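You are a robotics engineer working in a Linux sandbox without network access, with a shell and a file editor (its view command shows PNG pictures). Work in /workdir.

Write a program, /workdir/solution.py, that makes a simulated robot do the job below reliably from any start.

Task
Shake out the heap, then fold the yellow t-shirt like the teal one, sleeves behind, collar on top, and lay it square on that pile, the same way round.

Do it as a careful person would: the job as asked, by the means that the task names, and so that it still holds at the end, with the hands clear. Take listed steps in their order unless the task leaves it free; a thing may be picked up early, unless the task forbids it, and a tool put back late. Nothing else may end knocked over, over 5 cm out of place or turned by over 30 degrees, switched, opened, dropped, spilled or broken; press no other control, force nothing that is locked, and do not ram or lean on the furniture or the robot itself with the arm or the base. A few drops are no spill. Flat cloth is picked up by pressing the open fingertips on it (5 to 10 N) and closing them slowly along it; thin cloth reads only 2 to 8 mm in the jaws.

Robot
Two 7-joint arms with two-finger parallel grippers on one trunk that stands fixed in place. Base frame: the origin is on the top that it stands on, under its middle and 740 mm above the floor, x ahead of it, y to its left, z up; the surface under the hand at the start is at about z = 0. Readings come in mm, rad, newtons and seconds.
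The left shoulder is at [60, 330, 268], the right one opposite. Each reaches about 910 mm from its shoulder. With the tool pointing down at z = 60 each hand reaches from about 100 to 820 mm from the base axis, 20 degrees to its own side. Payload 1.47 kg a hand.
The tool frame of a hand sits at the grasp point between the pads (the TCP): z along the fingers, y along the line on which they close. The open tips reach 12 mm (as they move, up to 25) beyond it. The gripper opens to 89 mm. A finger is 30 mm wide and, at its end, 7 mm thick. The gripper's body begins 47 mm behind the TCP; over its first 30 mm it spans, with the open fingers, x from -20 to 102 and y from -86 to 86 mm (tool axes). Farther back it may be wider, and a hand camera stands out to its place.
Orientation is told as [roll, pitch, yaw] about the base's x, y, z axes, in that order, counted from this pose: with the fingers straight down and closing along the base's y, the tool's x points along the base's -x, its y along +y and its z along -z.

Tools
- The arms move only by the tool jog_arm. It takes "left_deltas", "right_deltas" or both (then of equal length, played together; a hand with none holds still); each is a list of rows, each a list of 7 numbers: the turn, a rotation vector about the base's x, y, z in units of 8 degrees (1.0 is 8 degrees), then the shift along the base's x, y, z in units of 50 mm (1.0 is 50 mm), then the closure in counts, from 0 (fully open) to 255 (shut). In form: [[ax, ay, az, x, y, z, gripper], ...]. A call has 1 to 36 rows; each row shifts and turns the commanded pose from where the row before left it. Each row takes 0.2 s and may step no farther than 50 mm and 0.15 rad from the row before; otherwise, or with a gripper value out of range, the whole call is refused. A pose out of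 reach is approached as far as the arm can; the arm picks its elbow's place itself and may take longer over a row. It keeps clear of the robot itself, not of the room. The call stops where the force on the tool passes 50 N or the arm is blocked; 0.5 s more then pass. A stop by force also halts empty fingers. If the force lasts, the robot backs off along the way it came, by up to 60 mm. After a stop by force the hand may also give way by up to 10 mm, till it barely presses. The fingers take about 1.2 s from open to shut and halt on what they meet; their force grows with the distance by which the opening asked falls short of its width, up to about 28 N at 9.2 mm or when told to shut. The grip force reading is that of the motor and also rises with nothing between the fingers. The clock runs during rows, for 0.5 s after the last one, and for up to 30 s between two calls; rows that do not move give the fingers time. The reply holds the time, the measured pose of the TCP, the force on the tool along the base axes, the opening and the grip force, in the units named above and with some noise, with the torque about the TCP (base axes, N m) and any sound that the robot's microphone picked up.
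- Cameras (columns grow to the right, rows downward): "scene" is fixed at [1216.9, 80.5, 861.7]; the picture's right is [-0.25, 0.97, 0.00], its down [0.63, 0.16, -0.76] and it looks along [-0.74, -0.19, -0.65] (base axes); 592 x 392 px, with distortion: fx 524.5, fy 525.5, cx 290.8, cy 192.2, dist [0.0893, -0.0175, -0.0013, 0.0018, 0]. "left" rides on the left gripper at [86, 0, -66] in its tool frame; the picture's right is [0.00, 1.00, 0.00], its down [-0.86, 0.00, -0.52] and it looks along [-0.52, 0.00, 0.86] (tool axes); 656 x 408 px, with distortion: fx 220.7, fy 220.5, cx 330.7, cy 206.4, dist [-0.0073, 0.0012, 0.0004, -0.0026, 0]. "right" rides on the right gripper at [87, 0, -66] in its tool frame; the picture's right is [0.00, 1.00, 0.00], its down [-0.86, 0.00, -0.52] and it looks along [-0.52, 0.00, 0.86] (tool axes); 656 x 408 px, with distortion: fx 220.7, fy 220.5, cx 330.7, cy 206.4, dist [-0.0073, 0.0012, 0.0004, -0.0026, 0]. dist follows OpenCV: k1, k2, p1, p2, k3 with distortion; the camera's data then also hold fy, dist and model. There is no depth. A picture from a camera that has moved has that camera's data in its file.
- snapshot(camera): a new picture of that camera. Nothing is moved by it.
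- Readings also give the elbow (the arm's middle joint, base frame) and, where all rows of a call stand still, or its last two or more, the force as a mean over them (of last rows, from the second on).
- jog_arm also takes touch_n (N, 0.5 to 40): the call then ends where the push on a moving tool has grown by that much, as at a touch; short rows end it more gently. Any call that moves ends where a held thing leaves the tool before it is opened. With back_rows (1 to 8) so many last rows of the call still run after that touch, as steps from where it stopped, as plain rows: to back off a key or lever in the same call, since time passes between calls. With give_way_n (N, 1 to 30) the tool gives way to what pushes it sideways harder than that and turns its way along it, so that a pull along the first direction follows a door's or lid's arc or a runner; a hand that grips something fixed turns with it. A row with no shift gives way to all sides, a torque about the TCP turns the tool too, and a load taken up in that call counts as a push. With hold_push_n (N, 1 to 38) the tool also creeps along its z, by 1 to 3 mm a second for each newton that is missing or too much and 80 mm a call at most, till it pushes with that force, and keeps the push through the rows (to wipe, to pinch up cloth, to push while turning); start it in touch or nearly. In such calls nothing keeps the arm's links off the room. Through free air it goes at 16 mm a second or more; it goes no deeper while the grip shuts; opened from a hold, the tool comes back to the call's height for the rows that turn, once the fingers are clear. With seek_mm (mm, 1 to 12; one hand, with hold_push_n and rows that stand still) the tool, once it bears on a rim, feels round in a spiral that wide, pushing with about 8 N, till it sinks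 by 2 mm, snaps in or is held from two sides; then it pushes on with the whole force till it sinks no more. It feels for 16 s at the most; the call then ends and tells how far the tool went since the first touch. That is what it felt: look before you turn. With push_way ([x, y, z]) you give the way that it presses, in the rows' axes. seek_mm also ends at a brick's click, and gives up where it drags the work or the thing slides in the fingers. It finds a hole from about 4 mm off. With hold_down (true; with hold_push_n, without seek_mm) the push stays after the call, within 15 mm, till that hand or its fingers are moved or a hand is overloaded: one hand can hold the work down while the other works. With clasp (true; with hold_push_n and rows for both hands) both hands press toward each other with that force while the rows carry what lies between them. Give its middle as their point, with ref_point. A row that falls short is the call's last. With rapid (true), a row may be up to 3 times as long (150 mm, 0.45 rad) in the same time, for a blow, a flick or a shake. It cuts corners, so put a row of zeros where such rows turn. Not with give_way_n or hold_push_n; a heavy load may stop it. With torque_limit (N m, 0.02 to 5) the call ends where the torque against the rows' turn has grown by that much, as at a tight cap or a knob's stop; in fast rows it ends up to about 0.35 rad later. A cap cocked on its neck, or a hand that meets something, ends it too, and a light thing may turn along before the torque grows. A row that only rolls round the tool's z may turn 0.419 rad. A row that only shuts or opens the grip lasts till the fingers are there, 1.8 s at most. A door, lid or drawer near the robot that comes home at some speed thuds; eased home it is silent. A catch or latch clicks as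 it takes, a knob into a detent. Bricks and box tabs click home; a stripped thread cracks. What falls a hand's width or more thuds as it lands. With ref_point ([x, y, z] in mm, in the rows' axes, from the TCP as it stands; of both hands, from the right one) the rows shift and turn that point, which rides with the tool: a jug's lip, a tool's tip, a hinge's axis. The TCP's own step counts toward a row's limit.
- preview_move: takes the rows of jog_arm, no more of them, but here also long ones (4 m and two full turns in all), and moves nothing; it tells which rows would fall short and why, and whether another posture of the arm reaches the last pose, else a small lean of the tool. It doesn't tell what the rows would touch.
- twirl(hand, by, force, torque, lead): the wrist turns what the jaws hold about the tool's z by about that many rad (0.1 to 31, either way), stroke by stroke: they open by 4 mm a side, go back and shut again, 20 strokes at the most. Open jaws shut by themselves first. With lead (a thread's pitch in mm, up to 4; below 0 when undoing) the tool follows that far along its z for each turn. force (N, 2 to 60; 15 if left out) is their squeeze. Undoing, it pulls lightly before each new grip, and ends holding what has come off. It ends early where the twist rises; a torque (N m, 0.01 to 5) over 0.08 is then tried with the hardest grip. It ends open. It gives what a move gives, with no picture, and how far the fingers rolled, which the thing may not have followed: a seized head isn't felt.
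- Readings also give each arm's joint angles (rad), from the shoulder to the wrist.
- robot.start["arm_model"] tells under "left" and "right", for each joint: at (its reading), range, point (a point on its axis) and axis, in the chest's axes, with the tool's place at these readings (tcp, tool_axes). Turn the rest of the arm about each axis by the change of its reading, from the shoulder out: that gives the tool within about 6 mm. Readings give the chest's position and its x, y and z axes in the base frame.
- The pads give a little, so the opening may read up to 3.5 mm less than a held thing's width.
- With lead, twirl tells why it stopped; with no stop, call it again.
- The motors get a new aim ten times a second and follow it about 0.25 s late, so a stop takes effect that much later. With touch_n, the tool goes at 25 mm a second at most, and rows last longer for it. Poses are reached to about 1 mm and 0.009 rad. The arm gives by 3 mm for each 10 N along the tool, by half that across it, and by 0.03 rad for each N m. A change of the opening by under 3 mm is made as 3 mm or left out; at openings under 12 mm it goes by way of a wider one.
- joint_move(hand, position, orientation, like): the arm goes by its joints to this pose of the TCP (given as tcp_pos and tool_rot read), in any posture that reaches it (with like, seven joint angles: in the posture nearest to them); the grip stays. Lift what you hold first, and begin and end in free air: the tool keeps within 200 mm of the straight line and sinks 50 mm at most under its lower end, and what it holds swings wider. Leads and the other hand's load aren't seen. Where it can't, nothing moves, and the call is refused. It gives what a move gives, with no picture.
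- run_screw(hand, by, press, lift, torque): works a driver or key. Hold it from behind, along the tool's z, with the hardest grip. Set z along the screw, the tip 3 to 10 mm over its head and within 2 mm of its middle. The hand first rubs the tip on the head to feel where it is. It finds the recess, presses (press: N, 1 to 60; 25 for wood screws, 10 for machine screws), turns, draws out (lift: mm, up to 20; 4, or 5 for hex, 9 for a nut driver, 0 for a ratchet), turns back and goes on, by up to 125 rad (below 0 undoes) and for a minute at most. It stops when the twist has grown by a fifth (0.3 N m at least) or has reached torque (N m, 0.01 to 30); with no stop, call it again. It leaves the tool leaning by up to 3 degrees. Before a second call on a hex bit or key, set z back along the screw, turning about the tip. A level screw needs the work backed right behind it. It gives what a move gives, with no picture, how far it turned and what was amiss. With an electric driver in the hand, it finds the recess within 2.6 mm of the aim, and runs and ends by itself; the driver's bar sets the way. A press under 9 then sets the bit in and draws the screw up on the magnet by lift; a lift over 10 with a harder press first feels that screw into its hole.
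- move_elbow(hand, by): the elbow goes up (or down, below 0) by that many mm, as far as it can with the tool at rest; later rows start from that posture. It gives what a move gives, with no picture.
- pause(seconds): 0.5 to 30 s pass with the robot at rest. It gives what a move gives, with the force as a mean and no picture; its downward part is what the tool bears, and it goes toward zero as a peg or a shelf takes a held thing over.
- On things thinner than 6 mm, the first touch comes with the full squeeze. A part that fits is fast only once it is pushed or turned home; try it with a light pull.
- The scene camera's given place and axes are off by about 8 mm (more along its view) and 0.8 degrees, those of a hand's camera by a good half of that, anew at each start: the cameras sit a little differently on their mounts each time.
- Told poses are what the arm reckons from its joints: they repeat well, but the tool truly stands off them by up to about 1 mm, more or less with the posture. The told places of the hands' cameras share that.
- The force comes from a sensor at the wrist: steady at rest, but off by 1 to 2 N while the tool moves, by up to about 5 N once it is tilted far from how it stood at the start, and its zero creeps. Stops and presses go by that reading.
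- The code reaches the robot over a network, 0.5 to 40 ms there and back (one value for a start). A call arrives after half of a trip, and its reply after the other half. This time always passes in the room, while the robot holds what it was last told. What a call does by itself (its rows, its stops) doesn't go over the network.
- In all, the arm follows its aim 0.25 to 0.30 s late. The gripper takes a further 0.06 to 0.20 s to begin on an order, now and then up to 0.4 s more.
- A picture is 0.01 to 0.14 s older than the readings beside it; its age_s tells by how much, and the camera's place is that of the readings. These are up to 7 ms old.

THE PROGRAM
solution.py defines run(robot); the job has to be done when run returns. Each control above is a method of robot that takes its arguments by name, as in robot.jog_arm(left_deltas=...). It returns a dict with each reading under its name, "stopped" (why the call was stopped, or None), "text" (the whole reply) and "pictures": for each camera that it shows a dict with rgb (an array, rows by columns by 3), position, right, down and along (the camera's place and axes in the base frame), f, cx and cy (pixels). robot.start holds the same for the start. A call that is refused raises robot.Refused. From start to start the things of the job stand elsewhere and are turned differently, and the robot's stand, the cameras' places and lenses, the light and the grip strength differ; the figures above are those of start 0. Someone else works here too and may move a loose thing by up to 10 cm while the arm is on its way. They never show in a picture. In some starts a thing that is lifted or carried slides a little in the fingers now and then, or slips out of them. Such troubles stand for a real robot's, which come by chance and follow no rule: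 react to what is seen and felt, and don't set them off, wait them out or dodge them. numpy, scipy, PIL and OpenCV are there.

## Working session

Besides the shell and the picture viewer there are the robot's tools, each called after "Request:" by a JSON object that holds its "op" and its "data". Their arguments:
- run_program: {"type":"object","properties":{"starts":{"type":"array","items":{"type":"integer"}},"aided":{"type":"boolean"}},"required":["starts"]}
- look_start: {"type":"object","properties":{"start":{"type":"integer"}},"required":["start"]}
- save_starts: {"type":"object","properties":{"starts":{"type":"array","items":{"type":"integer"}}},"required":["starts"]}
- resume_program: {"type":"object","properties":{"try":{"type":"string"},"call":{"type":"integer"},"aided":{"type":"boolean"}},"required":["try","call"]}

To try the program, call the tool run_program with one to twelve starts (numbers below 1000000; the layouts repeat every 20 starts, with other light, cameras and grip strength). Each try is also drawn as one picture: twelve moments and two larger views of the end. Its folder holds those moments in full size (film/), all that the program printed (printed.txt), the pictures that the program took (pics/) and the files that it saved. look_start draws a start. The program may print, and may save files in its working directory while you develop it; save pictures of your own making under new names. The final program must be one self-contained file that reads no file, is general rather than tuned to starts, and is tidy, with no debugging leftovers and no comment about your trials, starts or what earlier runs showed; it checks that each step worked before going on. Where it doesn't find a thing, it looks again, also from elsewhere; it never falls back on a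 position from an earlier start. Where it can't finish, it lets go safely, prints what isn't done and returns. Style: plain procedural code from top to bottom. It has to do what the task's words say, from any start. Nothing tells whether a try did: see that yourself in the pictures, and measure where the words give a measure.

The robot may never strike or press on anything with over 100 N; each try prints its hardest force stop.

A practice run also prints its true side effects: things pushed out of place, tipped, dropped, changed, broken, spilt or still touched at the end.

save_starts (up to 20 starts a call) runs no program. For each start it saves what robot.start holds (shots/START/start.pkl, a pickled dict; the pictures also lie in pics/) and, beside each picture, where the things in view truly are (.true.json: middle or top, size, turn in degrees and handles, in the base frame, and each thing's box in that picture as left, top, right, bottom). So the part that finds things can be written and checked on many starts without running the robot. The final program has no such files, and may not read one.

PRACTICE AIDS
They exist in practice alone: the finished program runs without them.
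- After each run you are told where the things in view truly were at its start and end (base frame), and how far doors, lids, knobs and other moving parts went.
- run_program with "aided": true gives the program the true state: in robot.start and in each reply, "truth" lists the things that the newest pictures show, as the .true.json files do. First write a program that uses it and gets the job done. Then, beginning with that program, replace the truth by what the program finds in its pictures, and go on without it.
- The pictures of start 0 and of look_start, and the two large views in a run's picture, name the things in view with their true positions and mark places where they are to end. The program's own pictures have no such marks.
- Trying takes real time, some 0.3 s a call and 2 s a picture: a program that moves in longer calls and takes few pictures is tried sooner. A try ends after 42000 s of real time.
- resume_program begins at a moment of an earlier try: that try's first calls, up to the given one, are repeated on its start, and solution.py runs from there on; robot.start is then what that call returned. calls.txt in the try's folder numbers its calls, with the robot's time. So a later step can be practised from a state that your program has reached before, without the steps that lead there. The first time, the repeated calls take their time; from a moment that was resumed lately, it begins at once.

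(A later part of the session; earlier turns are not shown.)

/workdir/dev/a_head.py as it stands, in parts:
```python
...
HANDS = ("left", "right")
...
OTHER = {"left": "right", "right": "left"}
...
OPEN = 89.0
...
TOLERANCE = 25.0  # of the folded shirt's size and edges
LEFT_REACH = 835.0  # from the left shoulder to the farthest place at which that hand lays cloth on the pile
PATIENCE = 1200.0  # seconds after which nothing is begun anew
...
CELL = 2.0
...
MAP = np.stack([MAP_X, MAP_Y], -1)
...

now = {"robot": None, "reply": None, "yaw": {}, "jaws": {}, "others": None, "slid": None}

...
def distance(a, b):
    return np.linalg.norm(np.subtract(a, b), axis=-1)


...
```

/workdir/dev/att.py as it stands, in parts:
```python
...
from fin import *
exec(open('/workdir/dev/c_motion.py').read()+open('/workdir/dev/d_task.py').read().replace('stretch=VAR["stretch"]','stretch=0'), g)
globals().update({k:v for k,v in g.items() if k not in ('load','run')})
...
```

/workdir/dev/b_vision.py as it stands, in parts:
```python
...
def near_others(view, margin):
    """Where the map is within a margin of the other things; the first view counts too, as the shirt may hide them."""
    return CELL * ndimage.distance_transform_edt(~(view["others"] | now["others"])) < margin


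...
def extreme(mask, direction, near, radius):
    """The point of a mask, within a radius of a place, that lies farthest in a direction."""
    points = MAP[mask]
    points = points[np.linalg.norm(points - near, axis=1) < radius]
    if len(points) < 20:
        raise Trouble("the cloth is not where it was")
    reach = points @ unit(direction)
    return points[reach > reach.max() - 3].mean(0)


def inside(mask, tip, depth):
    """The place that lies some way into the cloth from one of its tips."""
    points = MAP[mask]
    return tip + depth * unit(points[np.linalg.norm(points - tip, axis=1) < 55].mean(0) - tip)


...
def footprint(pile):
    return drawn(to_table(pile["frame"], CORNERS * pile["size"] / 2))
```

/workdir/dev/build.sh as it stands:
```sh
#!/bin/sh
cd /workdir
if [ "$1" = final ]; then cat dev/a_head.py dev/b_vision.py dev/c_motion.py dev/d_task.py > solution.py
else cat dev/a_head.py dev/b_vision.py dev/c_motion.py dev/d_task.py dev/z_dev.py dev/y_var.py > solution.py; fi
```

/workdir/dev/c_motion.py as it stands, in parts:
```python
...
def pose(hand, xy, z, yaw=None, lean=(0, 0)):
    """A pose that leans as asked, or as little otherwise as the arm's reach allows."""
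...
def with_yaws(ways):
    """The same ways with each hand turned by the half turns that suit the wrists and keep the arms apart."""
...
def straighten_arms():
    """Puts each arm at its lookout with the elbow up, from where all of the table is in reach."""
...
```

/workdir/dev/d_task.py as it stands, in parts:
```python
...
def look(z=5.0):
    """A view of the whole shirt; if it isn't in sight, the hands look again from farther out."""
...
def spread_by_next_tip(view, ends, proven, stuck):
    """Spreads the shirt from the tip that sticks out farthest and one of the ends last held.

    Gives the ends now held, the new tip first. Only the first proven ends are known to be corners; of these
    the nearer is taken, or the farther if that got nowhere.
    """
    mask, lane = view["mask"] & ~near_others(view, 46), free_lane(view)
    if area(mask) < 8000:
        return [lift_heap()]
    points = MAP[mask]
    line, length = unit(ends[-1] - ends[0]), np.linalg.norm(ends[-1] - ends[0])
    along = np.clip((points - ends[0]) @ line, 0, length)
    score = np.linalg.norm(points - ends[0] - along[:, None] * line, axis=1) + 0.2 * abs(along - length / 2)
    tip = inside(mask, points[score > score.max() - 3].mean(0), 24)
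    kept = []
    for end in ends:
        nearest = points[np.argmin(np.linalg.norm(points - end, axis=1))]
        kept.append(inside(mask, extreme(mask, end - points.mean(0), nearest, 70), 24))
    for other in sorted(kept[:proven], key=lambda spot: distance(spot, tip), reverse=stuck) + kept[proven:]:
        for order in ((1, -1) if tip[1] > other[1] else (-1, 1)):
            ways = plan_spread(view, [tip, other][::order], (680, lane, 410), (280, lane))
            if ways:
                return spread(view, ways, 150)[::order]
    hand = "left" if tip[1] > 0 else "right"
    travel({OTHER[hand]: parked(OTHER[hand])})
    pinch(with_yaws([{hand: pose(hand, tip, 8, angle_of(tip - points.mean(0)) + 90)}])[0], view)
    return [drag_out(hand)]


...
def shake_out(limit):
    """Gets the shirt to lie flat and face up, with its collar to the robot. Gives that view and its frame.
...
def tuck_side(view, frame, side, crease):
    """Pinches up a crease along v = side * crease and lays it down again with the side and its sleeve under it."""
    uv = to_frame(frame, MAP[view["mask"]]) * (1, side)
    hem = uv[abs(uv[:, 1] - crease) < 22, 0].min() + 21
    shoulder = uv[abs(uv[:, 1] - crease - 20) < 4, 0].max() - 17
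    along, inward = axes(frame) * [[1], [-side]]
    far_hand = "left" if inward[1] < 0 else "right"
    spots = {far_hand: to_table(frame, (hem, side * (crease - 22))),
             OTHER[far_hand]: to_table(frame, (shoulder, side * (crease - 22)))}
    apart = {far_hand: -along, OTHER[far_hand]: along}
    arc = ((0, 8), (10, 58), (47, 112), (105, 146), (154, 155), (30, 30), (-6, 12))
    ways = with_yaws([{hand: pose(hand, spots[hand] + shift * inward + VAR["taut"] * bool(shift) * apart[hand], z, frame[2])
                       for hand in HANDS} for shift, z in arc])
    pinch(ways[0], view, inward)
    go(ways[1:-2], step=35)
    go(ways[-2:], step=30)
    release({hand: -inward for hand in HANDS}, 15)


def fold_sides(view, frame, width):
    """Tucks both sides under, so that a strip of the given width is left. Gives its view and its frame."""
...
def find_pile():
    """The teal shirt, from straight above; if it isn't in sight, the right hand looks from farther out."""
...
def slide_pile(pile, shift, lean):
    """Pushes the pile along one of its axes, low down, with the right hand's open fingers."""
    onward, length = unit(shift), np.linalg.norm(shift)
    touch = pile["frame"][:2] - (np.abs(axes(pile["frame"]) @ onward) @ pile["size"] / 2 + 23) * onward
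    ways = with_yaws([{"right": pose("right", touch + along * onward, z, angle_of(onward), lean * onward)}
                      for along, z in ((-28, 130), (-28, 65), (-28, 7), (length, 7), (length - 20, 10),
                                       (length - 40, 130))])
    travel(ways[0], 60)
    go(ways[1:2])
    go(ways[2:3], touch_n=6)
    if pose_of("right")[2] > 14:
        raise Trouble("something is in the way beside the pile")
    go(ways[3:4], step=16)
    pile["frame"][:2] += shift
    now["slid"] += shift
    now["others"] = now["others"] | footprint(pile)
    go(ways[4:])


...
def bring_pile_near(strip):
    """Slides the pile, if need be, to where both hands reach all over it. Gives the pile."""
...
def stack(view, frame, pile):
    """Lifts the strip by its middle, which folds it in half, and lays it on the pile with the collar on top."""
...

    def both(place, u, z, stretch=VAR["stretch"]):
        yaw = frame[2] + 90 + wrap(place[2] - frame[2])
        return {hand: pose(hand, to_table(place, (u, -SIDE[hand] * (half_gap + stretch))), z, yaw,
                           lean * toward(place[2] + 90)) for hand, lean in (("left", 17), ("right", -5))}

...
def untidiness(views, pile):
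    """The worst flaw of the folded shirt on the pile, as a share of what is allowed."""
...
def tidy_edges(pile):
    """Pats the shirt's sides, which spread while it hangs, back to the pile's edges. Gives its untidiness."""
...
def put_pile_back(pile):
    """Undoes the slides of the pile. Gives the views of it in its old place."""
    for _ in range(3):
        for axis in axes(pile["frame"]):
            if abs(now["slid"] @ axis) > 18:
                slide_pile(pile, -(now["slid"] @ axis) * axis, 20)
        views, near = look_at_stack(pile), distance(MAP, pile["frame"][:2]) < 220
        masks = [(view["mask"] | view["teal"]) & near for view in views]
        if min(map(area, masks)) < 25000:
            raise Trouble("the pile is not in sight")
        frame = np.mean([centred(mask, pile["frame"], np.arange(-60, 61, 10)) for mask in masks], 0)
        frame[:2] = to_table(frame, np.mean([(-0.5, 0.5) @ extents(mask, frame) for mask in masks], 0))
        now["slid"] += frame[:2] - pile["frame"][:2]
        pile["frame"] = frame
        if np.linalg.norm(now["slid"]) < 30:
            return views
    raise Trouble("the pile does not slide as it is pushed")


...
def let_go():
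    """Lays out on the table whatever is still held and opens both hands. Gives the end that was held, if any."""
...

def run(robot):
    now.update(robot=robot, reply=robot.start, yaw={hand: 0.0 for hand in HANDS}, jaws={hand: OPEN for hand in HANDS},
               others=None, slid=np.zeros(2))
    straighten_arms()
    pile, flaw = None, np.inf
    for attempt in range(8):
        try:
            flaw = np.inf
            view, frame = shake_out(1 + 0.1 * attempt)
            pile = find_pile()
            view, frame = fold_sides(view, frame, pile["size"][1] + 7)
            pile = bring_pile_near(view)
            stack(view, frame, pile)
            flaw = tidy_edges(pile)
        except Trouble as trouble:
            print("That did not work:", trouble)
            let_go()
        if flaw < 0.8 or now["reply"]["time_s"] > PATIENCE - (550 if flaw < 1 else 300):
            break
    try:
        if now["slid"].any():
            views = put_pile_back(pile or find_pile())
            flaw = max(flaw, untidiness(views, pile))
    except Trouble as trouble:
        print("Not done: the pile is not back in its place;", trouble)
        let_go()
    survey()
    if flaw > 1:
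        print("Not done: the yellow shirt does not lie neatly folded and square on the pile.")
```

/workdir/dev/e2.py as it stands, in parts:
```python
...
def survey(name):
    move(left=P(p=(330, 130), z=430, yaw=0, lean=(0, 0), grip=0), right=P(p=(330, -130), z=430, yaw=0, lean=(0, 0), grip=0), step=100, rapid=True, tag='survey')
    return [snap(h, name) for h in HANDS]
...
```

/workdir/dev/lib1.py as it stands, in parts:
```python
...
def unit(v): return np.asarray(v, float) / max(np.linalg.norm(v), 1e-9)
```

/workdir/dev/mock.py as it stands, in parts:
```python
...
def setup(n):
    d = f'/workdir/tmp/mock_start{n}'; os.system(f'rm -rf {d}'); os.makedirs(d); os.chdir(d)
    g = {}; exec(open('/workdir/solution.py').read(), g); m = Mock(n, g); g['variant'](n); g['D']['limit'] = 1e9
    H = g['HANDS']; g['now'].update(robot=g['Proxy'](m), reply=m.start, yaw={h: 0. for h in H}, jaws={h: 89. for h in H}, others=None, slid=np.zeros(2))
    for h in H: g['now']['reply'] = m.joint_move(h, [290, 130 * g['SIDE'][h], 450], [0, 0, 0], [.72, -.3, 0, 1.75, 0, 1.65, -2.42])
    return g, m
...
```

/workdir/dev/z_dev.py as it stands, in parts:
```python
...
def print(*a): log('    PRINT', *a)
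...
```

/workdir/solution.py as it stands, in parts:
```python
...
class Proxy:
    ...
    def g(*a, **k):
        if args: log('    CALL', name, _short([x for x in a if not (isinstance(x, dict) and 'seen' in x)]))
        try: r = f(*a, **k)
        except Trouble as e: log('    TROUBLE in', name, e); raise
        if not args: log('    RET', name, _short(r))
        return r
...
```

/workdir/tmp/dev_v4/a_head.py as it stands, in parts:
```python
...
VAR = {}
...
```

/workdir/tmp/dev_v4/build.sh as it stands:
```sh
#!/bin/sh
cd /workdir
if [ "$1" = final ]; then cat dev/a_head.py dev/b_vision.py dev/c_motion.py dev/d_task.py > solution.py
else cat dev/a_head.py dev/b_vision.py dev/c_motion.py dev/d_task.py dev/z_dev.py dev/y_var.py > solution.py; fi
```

View /workdir/tmp/m0.png

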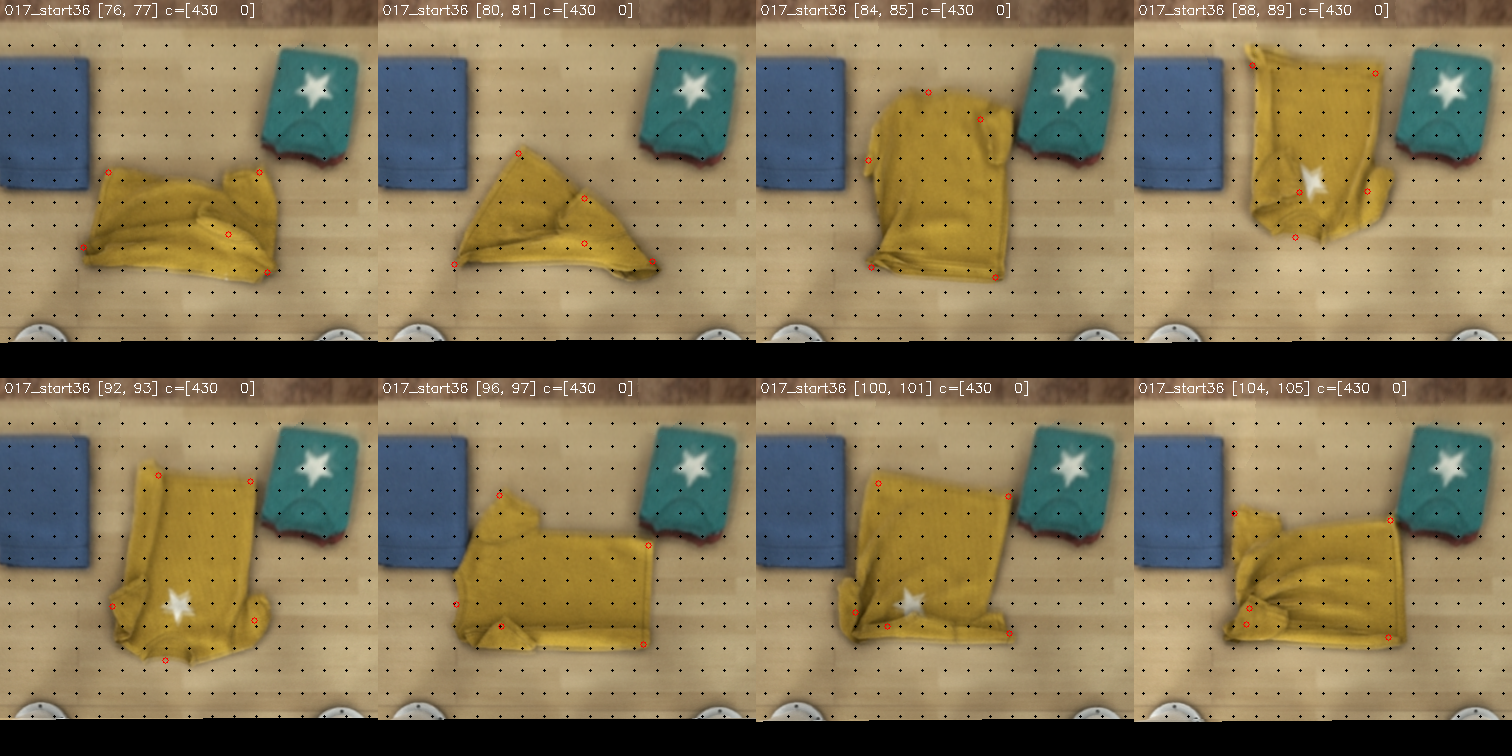

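```bash
cd /workdir; mkdir -p keep/v17; cp dev/[abcdyz]_*.py keep/v17/; python - <<'E'
def sub(path, pairs):
    s=open(path).read()
    for a,b in pairs:
        assert s.count(a)==1,(path,a,s.count(a)); s=s.replace(a,b)
    open(path,'w').write(s)
sub('dev/a_head.py',[('now = {"robot": None, "reply": None, "yaw": {}, "jaws": {}, "others": None, "slid": None}',
 '''# The robot's last reply, each hand's yaw and asked opening, where other things were first seen,
# and the pile with the shift by which it is out of its place, once it has been slid.
now = {"robot": None, "reply": None, "yaw": {}, "jaws": {}, "others": None, "pile": None, "slid": None}''')])
sub('dev/b_vision.py',[('''    """Where the map is within a margin of the other things; the first view counts too, as the shirt may hide them."""
    return CELL * ndimage.distance_transform_edt(~(view["others"] | now["others"])) < margin''',
'''    """Where the map is within a margin of the other things; their known places count, as the shirt may hide them."""
    others = view["others"] | now["others"] | (footprint(now["pile"]) if now["pile"] else False)
    return CELL * ndimage.distance_transform_edt(~others) < margin''')])
s=open('dev/d_task.py').read()
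old=s[s.index('def run(robot):'):]
sub('dev/d_task.py',[
('''    ways = with_yaws([{hand: pose(hand, spots[hand] + shift * inward + VAR["taut"] * bool(shift) * apart[hand], z, frame[2])
                       for hand in HANDS} for shift, z in arc])''',
'''    ways = with_yaws([{hand: pose(hand, spots[hand] + shift * inward + bool(shift) * taut[hand], z, frame[2])
                       for hand in HANDS} for shift, z in arc])'''),
('''    apart = {far_hand: -along, OTHER[far_hand]: along}''','''    taut = {far_hand: -6 * along, OTHER[far_hand]: 6 * along}'''),
('stretch=VAR["stretch"]','stretch=3'),
('''    now["others"] = now["others"] | footprint(pile)
''','''    now["pile"] = pile
'''),
(old,'''def fold_onto_pile(limit):
    """Does the whole job once, from a shirt that is spread to an unevenness under limit. Gives its untidiness."""
    view, frame = shake_out(limit)
    view, frame = fold_sides(view, frame, find_pile()["size"][1])
    pile = bring_pile_near(view)
    stack(view, frame, pile)
    flaw = tidy_edges(pile)
    if now["slid"].any():
        flaw = max(flaw, untidiness(put_pile_back(pile), pile))
    return flaw


def run(robot):
    now.update(robot=robot, reply=robot.start, yaw={hand: 0.0 for hand in HANDS}, jaws={hand: OPEN for hand in HANDS},
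               others=None, pile=None, slid=np.zeros(2))
    straighten_arms()
    for attempt in range(8):
        try:
            flaw = fold_onto_pile(1 + 0.1 * attempt)
        except Trouble as trouble:
            print("That did not work:", trouble)
            flaw = np.inf
            let_go()
        if flaw < 0.8 or now["reply"]["time_s"] > PATIENCE - (550 if flaw < 1 else 300):
            break
    try:
        if np.linalg.norm(now["slid"]) >= IN_PLACE:
            put_pile_back(now["pile"])
    except Trouble as trouble:
        print("Not done: the pile is not back in its place;", trouble)
        let_go()
    survey()
    if flaw > 1:
        print("Not done: the yellow shirt does not lie neatly folded and square on the pile.")
'''),
('if np.linalg.norm(now["slid"]) < 30:','if np.linalg.norm(now["slid"]) < IN_PLACE:'),
])
sub('dev/a_head.py',[('LEFT_REACH = 835.0','IN_PLACE = 30.0  # how near to its old place the pile is put back\nLEFT_REACH = 835.0')])
E
cat > dev/y_var.py <<'E'


def variant(n):
    pass
def resumed():
    pass
E
sed -i 's/others=None, slid=np.zeros(2))/others=None, pile=None, slid=np.zeros(2))/' dev/z_dev.py
cat dev/mock.py; ls start0/pics; cat start0/pics/000_right.json; head -20 runs/017_start1/calls.txt
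```

```text
"""Kinematic stand-in for the robot: catches coding slips and poses out of reach. Cloth states are scripted."""
import sys, os, pickle, numpy as np, cv2, json, copy
sys.path.insert(0, '/workdir/dev')
from kin import *
class Refused(Exception): pass
class Mock:
    Refused = Refused
    def __init__(s, n, g):
        s.start = pickle.load(open(f'/workdir/shots/{n}/start.pkl', 'rb')); s.g = g
        s.things = json.load(open(f'/workdir/shots/{n}/pics/000_scene.true.json'))['things']
        s.r = {k: v for k, v in s.start.items() if k != 'pictures'}
        s.q = {h: np.array(s.r[h + '_joint angles']) for h in ('left', 'right')}
        s.shape = []; s.star = None; s.z = 5; s.taut = 270; s.least = 1e9
    def set(s, h, p, R):
        s.r[h + '_tcp_pos'] = p.round(1).tolist(); s.r[h + '_tool_rot'] = R.as_euler('xyz').round(4).tolist(); s.r[h + '_joint angles'] = s.q[h].round(3).tolist()
    def joint_move(s, hand, position, orientation, like):
        s.r = dict(s.r, text='', stopped=None); R = Rot.from_euler('xyz', orientation); p = np.array(position, float)
        s.q[hand] = ik(hand, p, R, like)[0]; s.set(hand, p, R); return s.r
    def jog_arm(s, left_deltas=None, right_deltas=None, rapid=False, **kw):
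        r = s.r = dict(s.r, stopped=None); rows = {h: v for h, v in (('left', left_deltas), ('right', right_deltas)) if v}
        n = len(next(iter(rows.values()))); assert all(len(v) == n for v in rows.values()) and 1 <= n <= 36; json.dumps(rows)
        worst = {h: (0, 0) for h in rows}; gap = 1e9
        for i in range(n):
            for h in rows:
                w = np.array(rows[h][i]); k = 3 if rapid else 1
                assert np.linalg.norm(w[3:6]) <= k + 1e-6 and np.radians(np.linalg.norm(w[:3]) * 8) <= .15 * k + 1e-6 and 0 <= w[6] <= 255, w
                p = np.array(r[h + '_tcp_pos']) + w[3:6] * 50; R = Rot.from_rotvec(np.radians(w[:3] * 8)) * Rot.from_euler('xyz', r[h + '_tool_rot'])
                q = s.q[h].copy(); q[2] *= .8
                s.q[h], e, a = ik(h, p, R, q, 40)
                if e + a * 3 > worst[h][0] + worst[h][1] * 3: worst[h] = (round(e), round(a), p.round(), R.as_euler('xyz', degrees=True).round(), s.q[h].round(2))
                s.set(h, p, R); r[h + '_grip_force'] = 25; r[h + '_width'] = max(4, 89 * (1 - w[6] / 255))
            b = []
            for h in ('left', 'right'):
                P, M, pts, ax = fk(h, s.q[h]); B = s.g['HAND_BALLS'].copy(); B[:, :3] = (B[:, :3] - (0, 0, 24)) @ R0 @ M.T + P
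                L = np.vstack([np.linspace(pts[5], pts[5] + ax[4] * ((pts[3] - pts[5]) @ ax[4]), 8), np.linspace(pts[3], pts[1], 6)]); b.append(np.vstack([B, np.c_[L, np.full(14, 50)]]))
            gap = min(gap, (np.linalg.norm(b[0][:, None, :3] - b[1][:, :3], axis=2) - b[0][:, None, 3] - b[1][:, 3]).min())
            if 'touch_n' in kw and len(rows) == 2 and np.linalg.norm(np.subtract(r['left_tcp_pos'], r['right_tcp_pos'])) > s.taut: r['stopped'] = 'touch'; break
        for h in rows:
            if worst[h][0] > 2 or worst[h][1] > 1: print('  REACH', s.g['_chain'](), h, worst[h])
        if gap < 15: print('  CLOSE', s.g['_chain'](), round(gap), r['left_tcp_pos'], r['right_tcp_pos'])
        r['time_s'] += n * .2 + .5; r['text'] = ''; r['pictures'] = {}
        return r
    def snapshot(s, camera):
        cam = dict(s.start['pictures'][camera])
        if camera != 'scene':
            M = Rot.from_euler('xyz', s.r[camera + '_tool_rot']).as_matrix() @ R0
            cam.update(position=np.array(s.r[camera + '_tcp_pos']) + M @ (86, 0, -66), right=M @ (0, 1, 0), down=M @ (-.856, 0, -.517), along=M @ (-.517, 0, .856))
            im = np.full((408, 656, 3), (200, 175, 135), np.uint8)
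            def fill(poly, z, col):
                poly = np.vstack([np.linspace(a, b, 8) for a, b in zip(poly, np.roll(poly, -1, 0))]); P = np.c_[poly, np.full(len(poly), z)]
                P = P[(P - cam['position']) @ cam['along'] > 40]
                if len(P) > 2: cv2.fillPoly(im, [s.g['project'](cam, P).astype(np.int32)], col)
            sq = np.array([(-1, -1), (1, -1), (1, 1), (-1, 1.)])
            fill(sq * (140, 158) + (560, 382), 10, (70, 95, 150))
            for t in s.things:
                if 'teal' in t['name']:
                    F = np.r_[t['centre'][:2], t['yaw'] + 90]
                    fill(s.g['to_table'](F, sq * (104, 87)), 40, (40, 110, 105)); fill(s.g['to_table'](F, sq * 20 - (25, 0)), 40, (220, 220, 220))
            if len(s.shape): fill(s.shape, s.z, (185, 150, 45))
            if s.star is not None: fill(sq * 20 + s.star, s.z, (225, 225, 220))
            cam['rgb'] = im
        return dict(s.r, pictures={camera: cam})
def setup(n):
    d = f'/workdir/tmp/mock_start{n}'; os.system(f'rm -rf {d}'); os.makedirs(d); os.chdir(d)
    g = {}; exec(open('/workdir/solution.py').read(), g); m = Mock(n, g); g['variant'](n); g['D']['limit'] = 1e9
    H = g['HANDS']; g['now'].update(robot=g['Proxy'](m), reply=m.start, yaw={h: 0. for h in H}, jaws={h: 89. for h in H}, others=None, slid=np.zeros(2))
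    for h in H: g['now']['reply'] = m.joint_move(h, [290, 130 * g['SIDE'][h], 450], [0, 0, 0], [.72, -.3, 0, 1.75, 0, 1.65, -2.42])
    return g, m
if __name__ == '__main__':
    n = int(sys.argv[1]); g, m = setup(n); globals().update({k: g[k] for k in g if k not in ('Refused', 'm', 'g', 'print')})
    sq = np.array([(-1, -1), (1, -1), (1, 1), (-1, 1.)])
    def step(name, f):
        t = m.r['time_s']
        try: r = f()
        except Trouble as e: print('  TROUBLE', e); r = None; let_go()
        print(name, round(m.r['time_s'] - t, 1), 's'); return r
    if len(sys.argv) > 2: step = lambda name, f, step=step: step(name, f) if name in ('side', 'half', 'stack', 'near', 'back', 'check') else None
    m.shape = sq * 90 + (550, 0); m.z = 40; ends = [step('heap', lift_heap)]; m.z = 5
    m.shape = np.array([(265, 180), (400, 150), (520, -70), (330, 20.)]); m.taut = 420
    ends = step('tip1', lambda: spread_by_next_tip(look(), ends, 1, False))
    m.shape = np.array([(260, 240), (450, 100), (470, -90), (260, -200.)]); m.taut = 520
    ends = step('tip2', lambda: spread_by_next_tip(look(), ends, 2, True)); m.taut = 270
    for F, up in (((690, 20, 180), 0), ((630, 20, 180), 1), ((395, 175, 270), 0), ((395, 215, 270), 1), ((420, -160, 90), 0), ((420, -160, 80), 1), ((260, 20, 0), 0), ((260, 20, 0), 1), ((450, 180, -110), 0), ((450, 180, -110), 1)):
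        F = np.array(F, float); m.shape = to_table(F, OUTLINE); m.star = to_table(F, (300, 0)) if up else None
        def f():
            v = look(); return fn(v, fit_outline(v['mask'], OUTLINE)[0])
        for fn in (spread_by_hem, spread_by_shoulders)[:1 + up]:
            r = step(f'{"hem" if fn is spread_by_hem else "shoulders"} {F} {up}', f); len(sys.argv) > 2 or print('    ends', r and np.round(r).tolist())
    F = np.array([655, 15, 182.]); m.star = to_table(F, (300, 0)); m.shape = to_table(F, OUTLINE); pile = find_pile()
    step('side', lambda: tuck_side(look(), F, -1, 91)); step('side', lambda: tuck_side(look(), F, 1, 91))
    m.shape = to_table(F, sq * (215, 90) + (215, 0)); v = look(); teal = [t for t in m.things if 'teal' in t['name']][0]
    def slide(p, s, lean, f=g['slide_pile']): f(p, s, lean); m.shape = m.shape + s * bool(lean); m.star = m.star + s * bool(lean); teal['centre'][0] += s[0]; teal['centre'][1] += s[1]; print('    slid', s.round(), pose_of('right').round())
    g['slide_pile'] = slide
    pile = step('near', lambda: bring_pile_near(v)); step('stack', lambda: stack(v, F, pile))
    m.shape = to_table(pile['frame'], np.array([(-110, -88), (100, -115), (100, 112), (-110, 88)])); m.z = 56; m.star = pile['frame'][:2].copy()
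    print(step('check', lambda: g['tidy_edges'](pile))); step('back', lambda: put_pile_back(pile)); g['D']['teal'] = teal; g['inspect']()
000_left.json
000_left.png
000_right.json
000_right.png
000_scene.json
000_scene.png
{"position": [276.3, -331.2, 395.1], "right": [-0.0015, 1.0, -0.0014], "down": [0.8567, 0.002, 0.5158], "along": [0.5158, -0.0004, -0.8567], "f": 220.7, "cx": 330.7, "cy": 206.4, "fy": 220.5, "dist": [-0.0073, 0.0012, 0.0004, -0.0026, 0], "model": "radial", "age_s": 0.05}1 2.3 s joint_move
2 3.9 s joint_move
3 5.5 s jog_arm
4 5.5 s snapshot
5 5.6 s snapshot
6 6.6 s jog_arm
7 6.7 s snapshot
8 6.7 s snapshot
9 9.2 s jog_arm
10 9.2 s snapshot
11 11.3 s jog_arm
12 13.7 s jog_arm
13 15.0 s jog_arm
14 17.3 s jog_arm
15 19.8 s jog_arm
16 23.4 s jog_arm
17 25.4 s jog_arm
18 27.3 s jog_arm
19 28.9 s jog_arm
20 28.9 s snapshot
```

```bash
cd /workdir; python - <<'E'
def sub(path, pairs):
    s=open(path).read()
    for a,b in pairs:
        assert s.count(a)==1,(path,a,s.count(a)); s=s.replace(a,b)
    open(path,'w').write(s)
sub('dev/b_vision.py',[('''    points = MAP[mask]
    return tip + depth * unit(points[np.linalg.norm(points - tip, axis=1) < 55].mean(0) - tip)''',
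'''    points = MAP[mask]
    gaps = distance(points, tip)
    return tip + depth * unit(points[gaps < gaps.min() + 55].mean(0) - tip)''')])
sub('dev/d_task.py',[('''    tip = inside(mask, points[score > score.max() - 3].mean(0), 24)''',
'''    farthest = (score > score.max() - 3) & (distance(points, points[np.argmax(score)]) < 50)
    tip = inside(mask, points[farthest].mean(0), 24)''')])
sub('dev/mock.py',[('others=None, slid=np.zeros(2))','others=None, pile=None, slid=np.zeros(2))'),("tuck_side(look(), F, -1, 91)","tuck_side(look(), F, -1, 86)"),("tuck_side(look(), F, 1, 91)","tuck_side(look(), F, 1, 86)"),("sq * (215, 90) + (215, 0)","sq * (215, 85) + (215, 0)")])
E
sh dev/build.sh; (timeout 500 python dev/mock.py 3 > tmp/mock3.txt 2>&1 &) ; timeout 500 python dev/mock.py 17 f; sleep 45; cat tmp/mock3.txt
```

```text
side 14.8 s
side 16.6 s
    slid [-24.  38.] [ 661. -507.  130.  -58.    0.    0.]
near 19.1 s
stack 16.1 s
check 36.1 s
1.5071937797933925
    slid [ 24. -38.] [ 525. -291.  130.  -58.   11.  -17.]
back 12.4 s
heap 14.2 s
tip1 25.3 s
tip2 25.9 s
hem [690.  20. 180.] 0 23.9 s
    ends [[533.0, 160.0], [257.0, 160.0]]
hem [630.  20. 180.] 1 24.3 s
    ends [[680.0, 134.0], [680.0, -134.0]]
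shoulders [630.  20. 180.] 1 21.9 s
    ends [[272.0, 128.0], [272.0, -127.0]]
hem [395. 175. 270.] 0 24.7 s
    ends [[680.0, 134.0], [680.0, -135.0]]
hem [395. 215. 270.] 1 3.3 s
    ends None
shoulders [395. 215. 270.] 1 24.5 s
    ends [[272.0, 127.0], [272.0, -127.0]]
hem [ 420. -160.   90.] 0 26.1 s
    ends [[680.0, 134.0], [680.0, -133.0]]
hem [ 420. -160.   80.] 1 26.1 s
    ends [[680.0, 134.0], [680.0, -134.0]]
shoulders [ 420. -160.   80.] 1 1.7 s
    ends None
hem [260.  20.   0.] 0 19.9 s
    ends [[680.0, 133.0], [680.0, -134.0]]
hem [260.  20.   0.] 1 24.1 s
    ends [[534.0, 160.0], [256.0, 160.0]]
shoulders [260.  20.   0.] 1 4.3 s
    ends None
hem [ 450.  180. -110.] 0 24.7 s
    ends [[533.0, 160.0], [257.0, 160.0]]
hem [ 450.  180. -110.] 1 25.3 s
    ends [[680.0, 134.0], [680.0, -134.0]]
shoulders [ 450.  180. -110.] 1 24.1 s
    ends [[272.0, 132.0], [272.0, -132.0]]
side 14.8 s
side 16.6 s
    slid [15. 79.] [ 622. -499.  130. -101.    0.    0.]
    slid [-132.   26.] [ 684. -358.  130. -191.    0.    0.]
near 27.2 s
stack 15.9 s
check 42.5 s
1.4722166346796997
    slid [132. -26.] [ 486. -319.  130. -191.   20.   -4.]
    slid [-15. -79.] [ 665. -283.  130. -101.   -4.  -20.]
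back 21.3 s
```

```bash
cd /workdir; sh dev/build.sh final; awk 'length>120{print FILENAME": "FNR}' solution.py; wc -l solution.py; python - <<'E'
import ast,re,builtins,symtable
src=open('/workdir/solution.py').read(); tree=ast.parse(src); g={}; exec(src,g)
names=[n.name for n in tree.body if isinstance(n,(ast.FunctionDef,ast.ClassDef))]+[t.id for n in tree.body if isinstance(n,ast.Assign) for tt in n.targets for t in ast.walk(tt) if isinstance(t,ast.Name)]
print('unused',[n for n in names if len(re.findall(r'\b'+n+r'\b',src))<2])
def walk(t):
    for s in t.get_symbols():
        if s.is_global() and s.is_referenced() and s.get_name() not in g and not hasattr(builtins,s.get_name()): print('undefined',t.get_name(),s.get_name())
        if t.get_type()=='function' and s.is_local() and s.is_assigned() and not s.is_referenced() and s.get_name()!='_' and not any(s.get_name() in [x.get_name() for x in c.get_symbols()] for c in t.get_children()): print('unused local',t.get_name(),s.get_name())
    for c in t.get_children(): walk(c)
walk(symtable.symtable(src,'s','exec'))
# the flow of run() with the steps stubbed
import numpy as np
class R: start={'time_s':0}
calls=[]
def stub(n,r=None): g[n]=lambda *a,**k:(calls.append(n),r(*a) if callable(r) else r)[1]
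flaws=iter([1.2,0.9,0.5])
stub('straighten_arms'); stub('shake_out',(1,2)); stub('find_pile',{'size':[207,173]}); stub('fold_sides',(1,2)); stub('stack'); stub('survey'); stub('untidiness',0.4)
def near(v): g['now']['slid']+=50; return {}
def back(p): g['now']['slid']-=49
stub('bring_pile_near',near); stub('put_pile_back',back); stub('tidy_edges',lambda p:next(flaws))
g['run'](R); print(calls)
E
mkdir -p keep/v18; cp dev/[abcdyz]_*.py solution.py keep/v18/
```

```text
1002 solution.py
unused ['run']
undefined top hand
unused local spans uv
unused local with_yaws extra
unused local travel start
unused local pinch sweep
unused local pinch shifts
unused local pinch width
unused local release width
unused local release back
unused local genexpr z
unused local plan_spread height
unused local hang_up outward
unused local hang_up wider
unused local spread onward
unused local spread back
unused local spread z
unused local spread_by_hem mask
unused local tuck_side spots
unused local tuck_side taut
unused local tuck_side shift
unused local tuck_side z
unused local slide_pile touch
unused local both yaw
unused local pat_sides frame
unused local pat_sides out
unused local pat_sides z
unused local put_pile_back near
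['straighten_arms', 'shake_out', 'find_pile', 'fold_sides', 'bring_pile_near', 'stack', 'tidy_edges', 'put_pile_back', 'untidiness', 'shake_out', 'find_pile', 'fold_sides', 'bring_pile_near', 'stack', 'tidy_edges', 'put_pile_back', 'untidiness', 'shake_out', 'find_pile', 'fold_sides', 'bring_pile_near', 'stack', 'tidy_edges', 'put_pile_back', 'untidiness', 'survey']
```

Request:
{"op": "run_program", "data": {"starts": [40,42,43,44,45,46,47,49,50,53,57,59], "aided": false}}

```text
start 40: the program ran to its end; ended at 397 s after 213 calls; force stops 0; side effects: none; picture: runs/018_start40/film.png
truly, at the start (base frame, mm): small yellow t-shirt middle [550.0, 3.0, 35.0], its own corners (two of the hem, then the upper outer ends) [[557.0, 47.0, 1.0], [577.0, -3.0, 2.0], [559.0, -113.0, 1.0], [492.0, 43.0, 1.0]], the middle of its top edge [549.0, -27.0, 56.0], 18% lying open; folded small teal t-shirt middle [440.0, -355.0, 31.0], turned 68.0 degrees; folded small red t-shirt middle [431.0, -360.0, 10.0], turned 65.0 degrees
truly, at the end (base frame, mm): small yellow t-shirt middle [446.0, -360.0, 55.0], its own corners (two of the hem, then the upper outer ends) [[324.0, -383.0, 61.0], [385.0, -264.0, 51.0], [377.0, -363.0, 53.0], [394.0, -322.0, 64.0]], the middle of its top edge [359.0, -312.0, 45.0], 28% lying open

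start 42: the program ran to its end; ended at 358 s after 198 calls; force stops 0; side effects: none; picture: runs/018_start42/film.png
truly, at the start (base frame, mm): small yellow t-shirt middle [550.0, 3.0, 35.0], its own corners (two of the hem, then the upper outer ends) [[557.0, 47.0, 1.0], [577.0, -3.0, 2.0], [559.0, -113.0, 1.0], [492.0, 43.0, 1.0]], the middle of its top edge [549.0, -27.0, 56.0], 18% lying open; folded small teal t-shirt middle [487.0, -392.0, 31.0], turned 82.0 degrees; folded small red t-shirt middle [477.0, -388.0, 10.0], turned 80.0 degrees
truly, at the end (base frame, mm): small yellow t-shirt middle [503.0, -377.0, 56.0], its own corners (two of the hem, then the upper outer ends) [[395.0, -433.0, 52.0], [437.0, -306.0, 49.0], [450.0, -397.0, 54.0], [456.0, -338.0, 60.0]], the middle of its top edge [397.0, -365.0, 43.0], 28% lying open

start 43: the program ran to its end; ended at 362 s after 205 calls; force stops 0; side effects: none; picture: runs/018_start43/film.png
truly, at the start (base frame, mm): small yellow t-shirt middle [553.0, -1.0, 32.0], its own corners (two of the hem, then the upper outer ends) [[474.0, -6.0, 1.0], [546.0, 3.0, 1.0], [602.0, -99.0, 1.0], [498.0, 76.0, 1.0]], the middle of its top edge [637.0, -23.0, 5.0], 21% lying open; folded small teal t-shirt middle [636.0, -430.0, 31.0], turned 79.0 degrees; folded small red t-shirt middle [626.0, -428.0, 10.0], turned 77.0 degrees
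truly, at the end (base frame, mm): small yellow t-shirt middle [647.0, -423.0, 55.0], its own corners (two of the hem, then the upper outer ends) [[543.0, -467.0, 58.0], [571.0, -324.0, 46.0], [578.0, -445.0, 55.0], [578.0, -407.0, 53.0]], the middle of its top edge [545.0, -404.0, 44.0], 28% lying open

start 44: the program ran to its end; ended at 324 s after 186 calls; force stops 0; side effects: none; picture: runs/018_start44/film.png
truly, at the start (base frame, mm): small yellow t-shirt middle [553.0, -1.0, 32.0], its own corners (two of the hem, then the upper outer ends) [[474.0, -6.0, 1.0], [546.0, 3.0, 1.0], [602.0, -99.0, 1.0], [498.0, 76.0, 1.0]], the middle of its top edge [637.0, -23.0, 5.0], 21% lying open; folded small teal t-shirt middle [575.0, -336.0, 31.0], turned 99.0 degrees; folded small red t-shirt middle [564.0, -348.0, 10.0], turned 97.0 degrees; blue shorts middle [578.0, 359.0, 9.0], its own corners (two of the hem, then the upper outer ends) [[516.0, 541.0, 5.0], [501.0, 521.0, 13.0], [423.0, 408.0, 2.0], [424.0, 418.0, 14.0]], the middle of its top edge [420.0, 228.0, 17.0], 33% lying open
truly, at the end (base frame, mm): small yellow t-shirt middle [587.0, -334.0, 57.0], its own corners (two of the hem, then the upper outer ends) [[506.0, -404.0, 46.0], [493.0, -265.0, 48.0], [546.0, -352.0, 47.0], [542.0, -294.0, 64.0]], the middle of its top edge [480.0, -350.0, 43.0], 27% lying open

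start 45: the program ran to its end; ended at 733 s after 417 calls; force stops 0; side effects: none; picture: runs/018_start45/film.png
truly, at the start (base frame, mm): small yellow t-shirt middle [550.0, 3.0, 35.0], its own corners (two of the hem, then the upper outer ends) [[557.0, 47.0, 1.0], [577.0, -3.0, 2.0], [559.0, -113.0, 1.0], [492.0, 43.0, 1.0]], the middle of its top edge [549.0, -27.0, 56.0], 18% lying open; folded small teal t-shirt middle [467.0, -437.0, 31.0], turned 79.0 degrees; folded small red t-shirt middle [457.0, -435.0, 10.0], turned 77.0 degrees; blue shorts middle [578.0, 359.0, 9.0], its own corners (two of the hem, then the upper outer ends) [[516.0, 541.0, 5.0], [501.0, 521.0, 13.0], [423.0, 408.0, 2.0], [424.0, 418.0, 14.0]], the middle of its top edge [420.0, 228.0, 17.0], 33% lying open
truly, at the end (base frame, mm): small yellow t-shirt middle [493.0, -441.0, 55.0], its own corners (two of the hem, then the upper outer ends) [[387.0, -485.0, 46.0], [398.0, -367.0, 50.0], [441.0, -449.0, 53.0], [441.0, -411.0, 65.0]], the middle of its top edge [386.0, -441.0, 43.0], 27% lying open

start 46: the program ran to its end; ended at 824 s after 437 calls; force stops 0; side effects: none; picture: runs/018_start46/film.png
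truly, at the start (base frame, mm): small yellow t-shirt middle [547.0, -19.0, 32.0], its own corners (two of the hem, then the upper outer ends) [[626.0, -15.0, 1.0], [554.0, -24.0, 1.0], [498.0, 79.0, 1.0], [602.0, -96.0, 1.0]], the middle of its top edge [463.0, 3.0, 5.0], 21% lying open; folded small teal t-shirt middle [540.0, -458.0, 31.0], turned 85.0 degrees; folded small red t-shirt middle [530.0, -456.0, 10.0], turned 82.0 degrees; blue shorts middle [578.0, 359.0, 9.0], its own corners (two of the hem, then the upper outer ends) [[516.0, 541.0, 5.0], [501.0, 521.0, 13.0], [423.0, 408.0, 2.0], [424.0, 418.0, 14.0]], the middle of its top edge [420.0, 228.0, 17.0], 33% lying open
truly, at the end (base frame, mm): small yellow t-shirt middle [565.0, -440.0, 55.0], its own corners (two of the hem, then the upper outer ends) [[452.0, -505.0, 61.0], [459.0, -379.0, 54.0], [514.0, -448.0, 47.0], [518.0, -416.0, 55.0]], the middle of its top edge [465.0, -438.0, 47.0], 27% lying open

start 47: the program ran to its end; ended at 429 s after 230 calls; force stops 0; side effects: none; picture: runs/018_start47/film.png
truly, at the start (base frame, mm): small yellow t-shirt middle [547.0, -19.0, 32.0], its own corners (two of the hem, then the upper outer ends) [[626.0, -15.0, 1.0], [554.0, -24.0, 1.0], [498.0, 79.0, 1.0], [602.0, -96.0, 1.0]], the middle of its top edge [463.0, 3.0, 5.0], 21% lying open; folded small teal t-shirt middle [612.0, -438.0, 31.0], turned 97.0 degrees; folded small red t-shirt middle [600.0, -447.0, 10.0], turned 94.0 degrees; blue shorts middle [578.0, 359.0, 9.0], its own corners (two of the hem, then the upper outer ends) [[516.0, 541.0, 5.0], [501.0, 522.0, 13.0], [423.0, 408.0, 2.0], [424.0, 418.0, 14.0]], the middle of its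 top edge [420.0, 228.0, 17.0], 33% lying open
truly, at the end (base frame, mm): small yellow t-shirt middle [626.0, -425.0, 56.0], its own corners (two of the hem, then the upper outer ends) [[524.0, -519.0, 58.0], [510.0, -379.0, 53.0], [579.0, -428.0, 53.0], [584.0, -390.0, 61.0]], the middle of its top edge [528.0, -454.0, 47.0], 27% lying open

start 49: the program ran to its end; ended at 375 s after 216 calls; force stops 0; side effects: none; picture: runs/018_start49/film.png
truly, at the start (base frame, mm): small yellow t-shirt middle [550.0, 3.0, 35.0], its own corners (two of the hem, then the upper outer ends) [[557.0, 47.0, 1.0], [577.0, -3.0, 2.0], [559.0, -113.0, 1.0], [492.0, 43.0, 1.0]], the middle of its top edge [549.0, -27.0, 56.0], 18% lying open; folded small teal t-shirt middle [514.0, -408.0, 31.0], turned 63.0 degrees; folded small red t-shirt middle [505.0, -412.0, 10.0], turned 61.0 degrees; blue shorts middle [578.0, 359.0, 9.0], its own corners (two of the hem, then the upper outer ends) [[516.0, 541.0, 5.0], [501.0, 522.0, 13.0], [423.0, 408.0, 2.0], [424.0, 418.0, 14.0]], the middle of its top edge [420.0, 228.0, 17.0], 33% lying open
truly, at the end (base frame, mm): small yellow t-shirt middle [533.0, -408.0, 55.0], its own corners (two of the hem, then the upper outer ends) [[400.0, -455.0, 45.0], [457.0, -326.0, 46.0], [468.0, -419.0, 47.0], [501.0, -365.0, 55.0]], the middle of its top edge [440.0, -363.0, 48.0], 28% lying open

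start 50: the program ran to its end; ended at 658 s after 365 calls; force stops 0; side effects: none; picture: runs/018_start50/film.png
truly, at the start (base frame, mm): small yellow t-shirt middle [553.0, -1.0, 32.0], its own corners (two of the hem, then the upper outer ends) [[474.0, -5.0, 1.0], [546.0, 4.0, 1.0], [602.0, -99.0, 1.0], [498.0, 76.0, 1.0]], the middle of its top edge [637.0, -23.0, 5.0], 21% lying open; folded small teal t-shirt middle [526.0, -364.0, 31.0], turned 122.0 degrees; folded small red t-shirt middle [521.0, -369.0, 10.0], turned 119.0 degrees; blue shorts middle [578.0, 359.0, 9.0], its own corners (two of the hem, then the upper outer ends) [[516.0, 541.0, 5.0], [501.0, 522.0, 13.0], [423.0, 408.0, 2.0], [424.0, 418.0, 14.0]], the middle of its top edge [420.0, 228.0, 17.0], 33% lying open
truly, at the end (base frame, mm): small yellow t-shirt middle [540.0, -370.0, 54.0], its own corners (two of the hem, then the upper outer ends) [[523.0, -484.0, 46.0], [425.0, -364.0, 48.0], [502.0, -406.0, 48.0], [471.0, -376.0, 58.0]], the middle of its top edge [450.0, -435.0, 43.0], 29% lying open

start 53: the program ran to its end; ended at 380 s after 202 calls; force stops 0; side effects: none; picture: runs/018_start53/film.png
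truly, at the start (base frame, mm): small yellow t-shirt middle [547.0, -19.0, 32.0], its own corners (two of the hem, then the upper outer ends) [[626.0, -15.0, 1.0], [554.0, -24.0, 1.0], [498.0, 79.0, 1.0], [602.0, -96.0, 1.0]], the middle of its top edge [463.0, 3.0, 5.0], 21% lying open; folded small teal t-shirt middle [446.0, -455.0, 31.0], turned 79.0 degrees; folded small red t-shirt middle [436.0, -453.0, 10.0], turned 76.0 degrees
truly, at the end (base frame, mm): small yellow t-shirt middle [458.0, -450.0, 55.0], its own corners (two of the hem, then the upper outer ends) [[362.0, -486.0, 49.0], [367.0, -391.0, 47.0], [411.0, -455.0, 47.0], [382.0, -438.0, 50.0]], the middle of its top edge [349.0, -431.0, 43.0], 28% lying open

start 57: the program ran to its end; ended at 337 s after 188 calls; force stops 0; side effects: none; picture: runs/018_start57/film.png
truly, at the start (base frame, mm): small yellow t-shirt middle [550.0, 3.0, 35.0], its own corners (two of the hem, then the upper outer ends) [[557.0, 47.0, 1.0], [577.0, -3.0, 2.0], [559.0, -113.0, 1.0], [492.0, 43.0, 1.0]], the middle of its top edge [549.0, -27.0, 56.0], 18% lying open; folded small teal t-shirt middle [605.0, -418.0, 31.0], turned 122.0 degrees; folded small red t-shirt middle [600.0, -423.0, 10.0], turned 119.0 degrees
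truly, at the end (base frame, mm): small yellow t-shirt middle [602.0, -401.0, 56.0], its own corners (two of the hem, then the upper outer ends) [[549.0, -518.0, 60.0], [485.0, -399.0, 54.0], [582.0, -464.0, 60.0], [544.0, -417.0, 60.0]], the middle of its top edge [519.0, -456.0, 59.0], 27% lying open

start 59: the program ran to its end; ended at 344 s after 193 calls; force stops 0; side effects: none; picture: runs/018_start59/film.png
truly, at the start (base frame, mm): small yellow t-shirt middle [547.0, -19.0, 32.0], its own corners (two of the hem, then the upper outer ends) [[626.0, -15.0, 1.0], [554.0, -24.0, 1.0], [498.0, 79.0, 1.0], [602.0, -96.0, 1.0]], the middle of its top edge [463.0, 3.0, 5.0], 21% lying open; folded small teal t-shirt middle [613.0, -378.0, 31.0], turned 78.0 degrees; folded small red t-shirt middle [603.0, -377.0, 10.0], turned 75.0 degrees; blue shorts middle [578.0, 359.0, 9.0], its own corners (two of the hem, then the upper outer ends) [[516.0, 541.0, 5.0], [501.0, 521.0, 13.0], [423.0, 408.0, 2.0], [424.0, 418.0, 14.0]], the middle of its top edge [420.0, 228.0, 17.0], 33% lying open
truly, at the end (base frame, mm): small yellow t-shirt middle [627.0, -367.0, 55.0], its own corners (two of the hem, then the upper outer ends) [[524.0, -401.0, 43.0], [545.0, -279.0, 47.0], [582.0, -381.0, 49.0], [578.0, -329.0, 61.0]], the middle of its top edge [522.0, -349.0, 43.0], 27% lying open
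```

```bash
cd /workdir; for d in runs/018_*; do echo "$d: $(cat $d/printed.txt | tr '\n' '|')"; done; ls runs/018_start40 runs/018_start40/film; ls runs/018_start40/pics | tail -30; ls runs/018_start40/pics | wc -l; tail -25 runs/018_start40/calls.txt
```

```text
runs/018_start40: 
runs/018_start42: 
runs/018_start43: 
runs/018_start44: 
runs/018_start45: 
runs/018_start46: 
runs/018_start47: 
runs/018_start49: 
runs/018_start50: 
runs/018_start53: 
runs/018_start57: 
runs/018_start59: 
runs/018_start40:
calls.txt
film
film.png
pics
printed.txt
solution.py

runs/018_start40/film:
00_0s.png
01_20s.png
02_53s.png
03_70s.png
04_90s.png
05_124s.png
06_151s.png
07_191s.png
08_231s.png
09_275s.png
10_347s.png
11_397s.png
210_right.json
210_right.png
217_left.json
217_left.png
218_right.json
218_right.png
220_right.json
220_right.png
222_right.json
222_right.png
229_left.json
229_left.png
230_right.json
230_right.png
232_right.json
232_right.png
234_right.json
234_right.png
241_left.json
241_left.png
242_right.json
242_right.png
244_right.json
244_right.png
246_right.json
246_right.png
248_left.json
248_left.png
249_right.json
249_right.png
142
189 361.3 s jog_arm
190 362.4 s jog_arm
191 364.6 s jog_arm
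192 366.1 s jog_arm
193 369.8 s jog_arm
194 369.8 s snapshot
195 369.8 s snapshot
196 373.1 s jog_arm
197 373.1 s snapshot
198 375.7 s jog_arm
199 375.7 s snapshot
200 379.4 s jog_arm
201 380.5 s jog_arm
202 382.0 s jog_arm
203 383.5 s jog_arm
204 387.9 s jog_arm
205 387.9 s snapshot
206 388.0 s snapshot
207 391.8 s jog_arm
208 391.8 s snapshot
209 394.4 s jog_arm
210 394.4 s snapshot
211 396.6 s jog_arm
212 396.6 s snapshot
213 396.6 s snapshot
```

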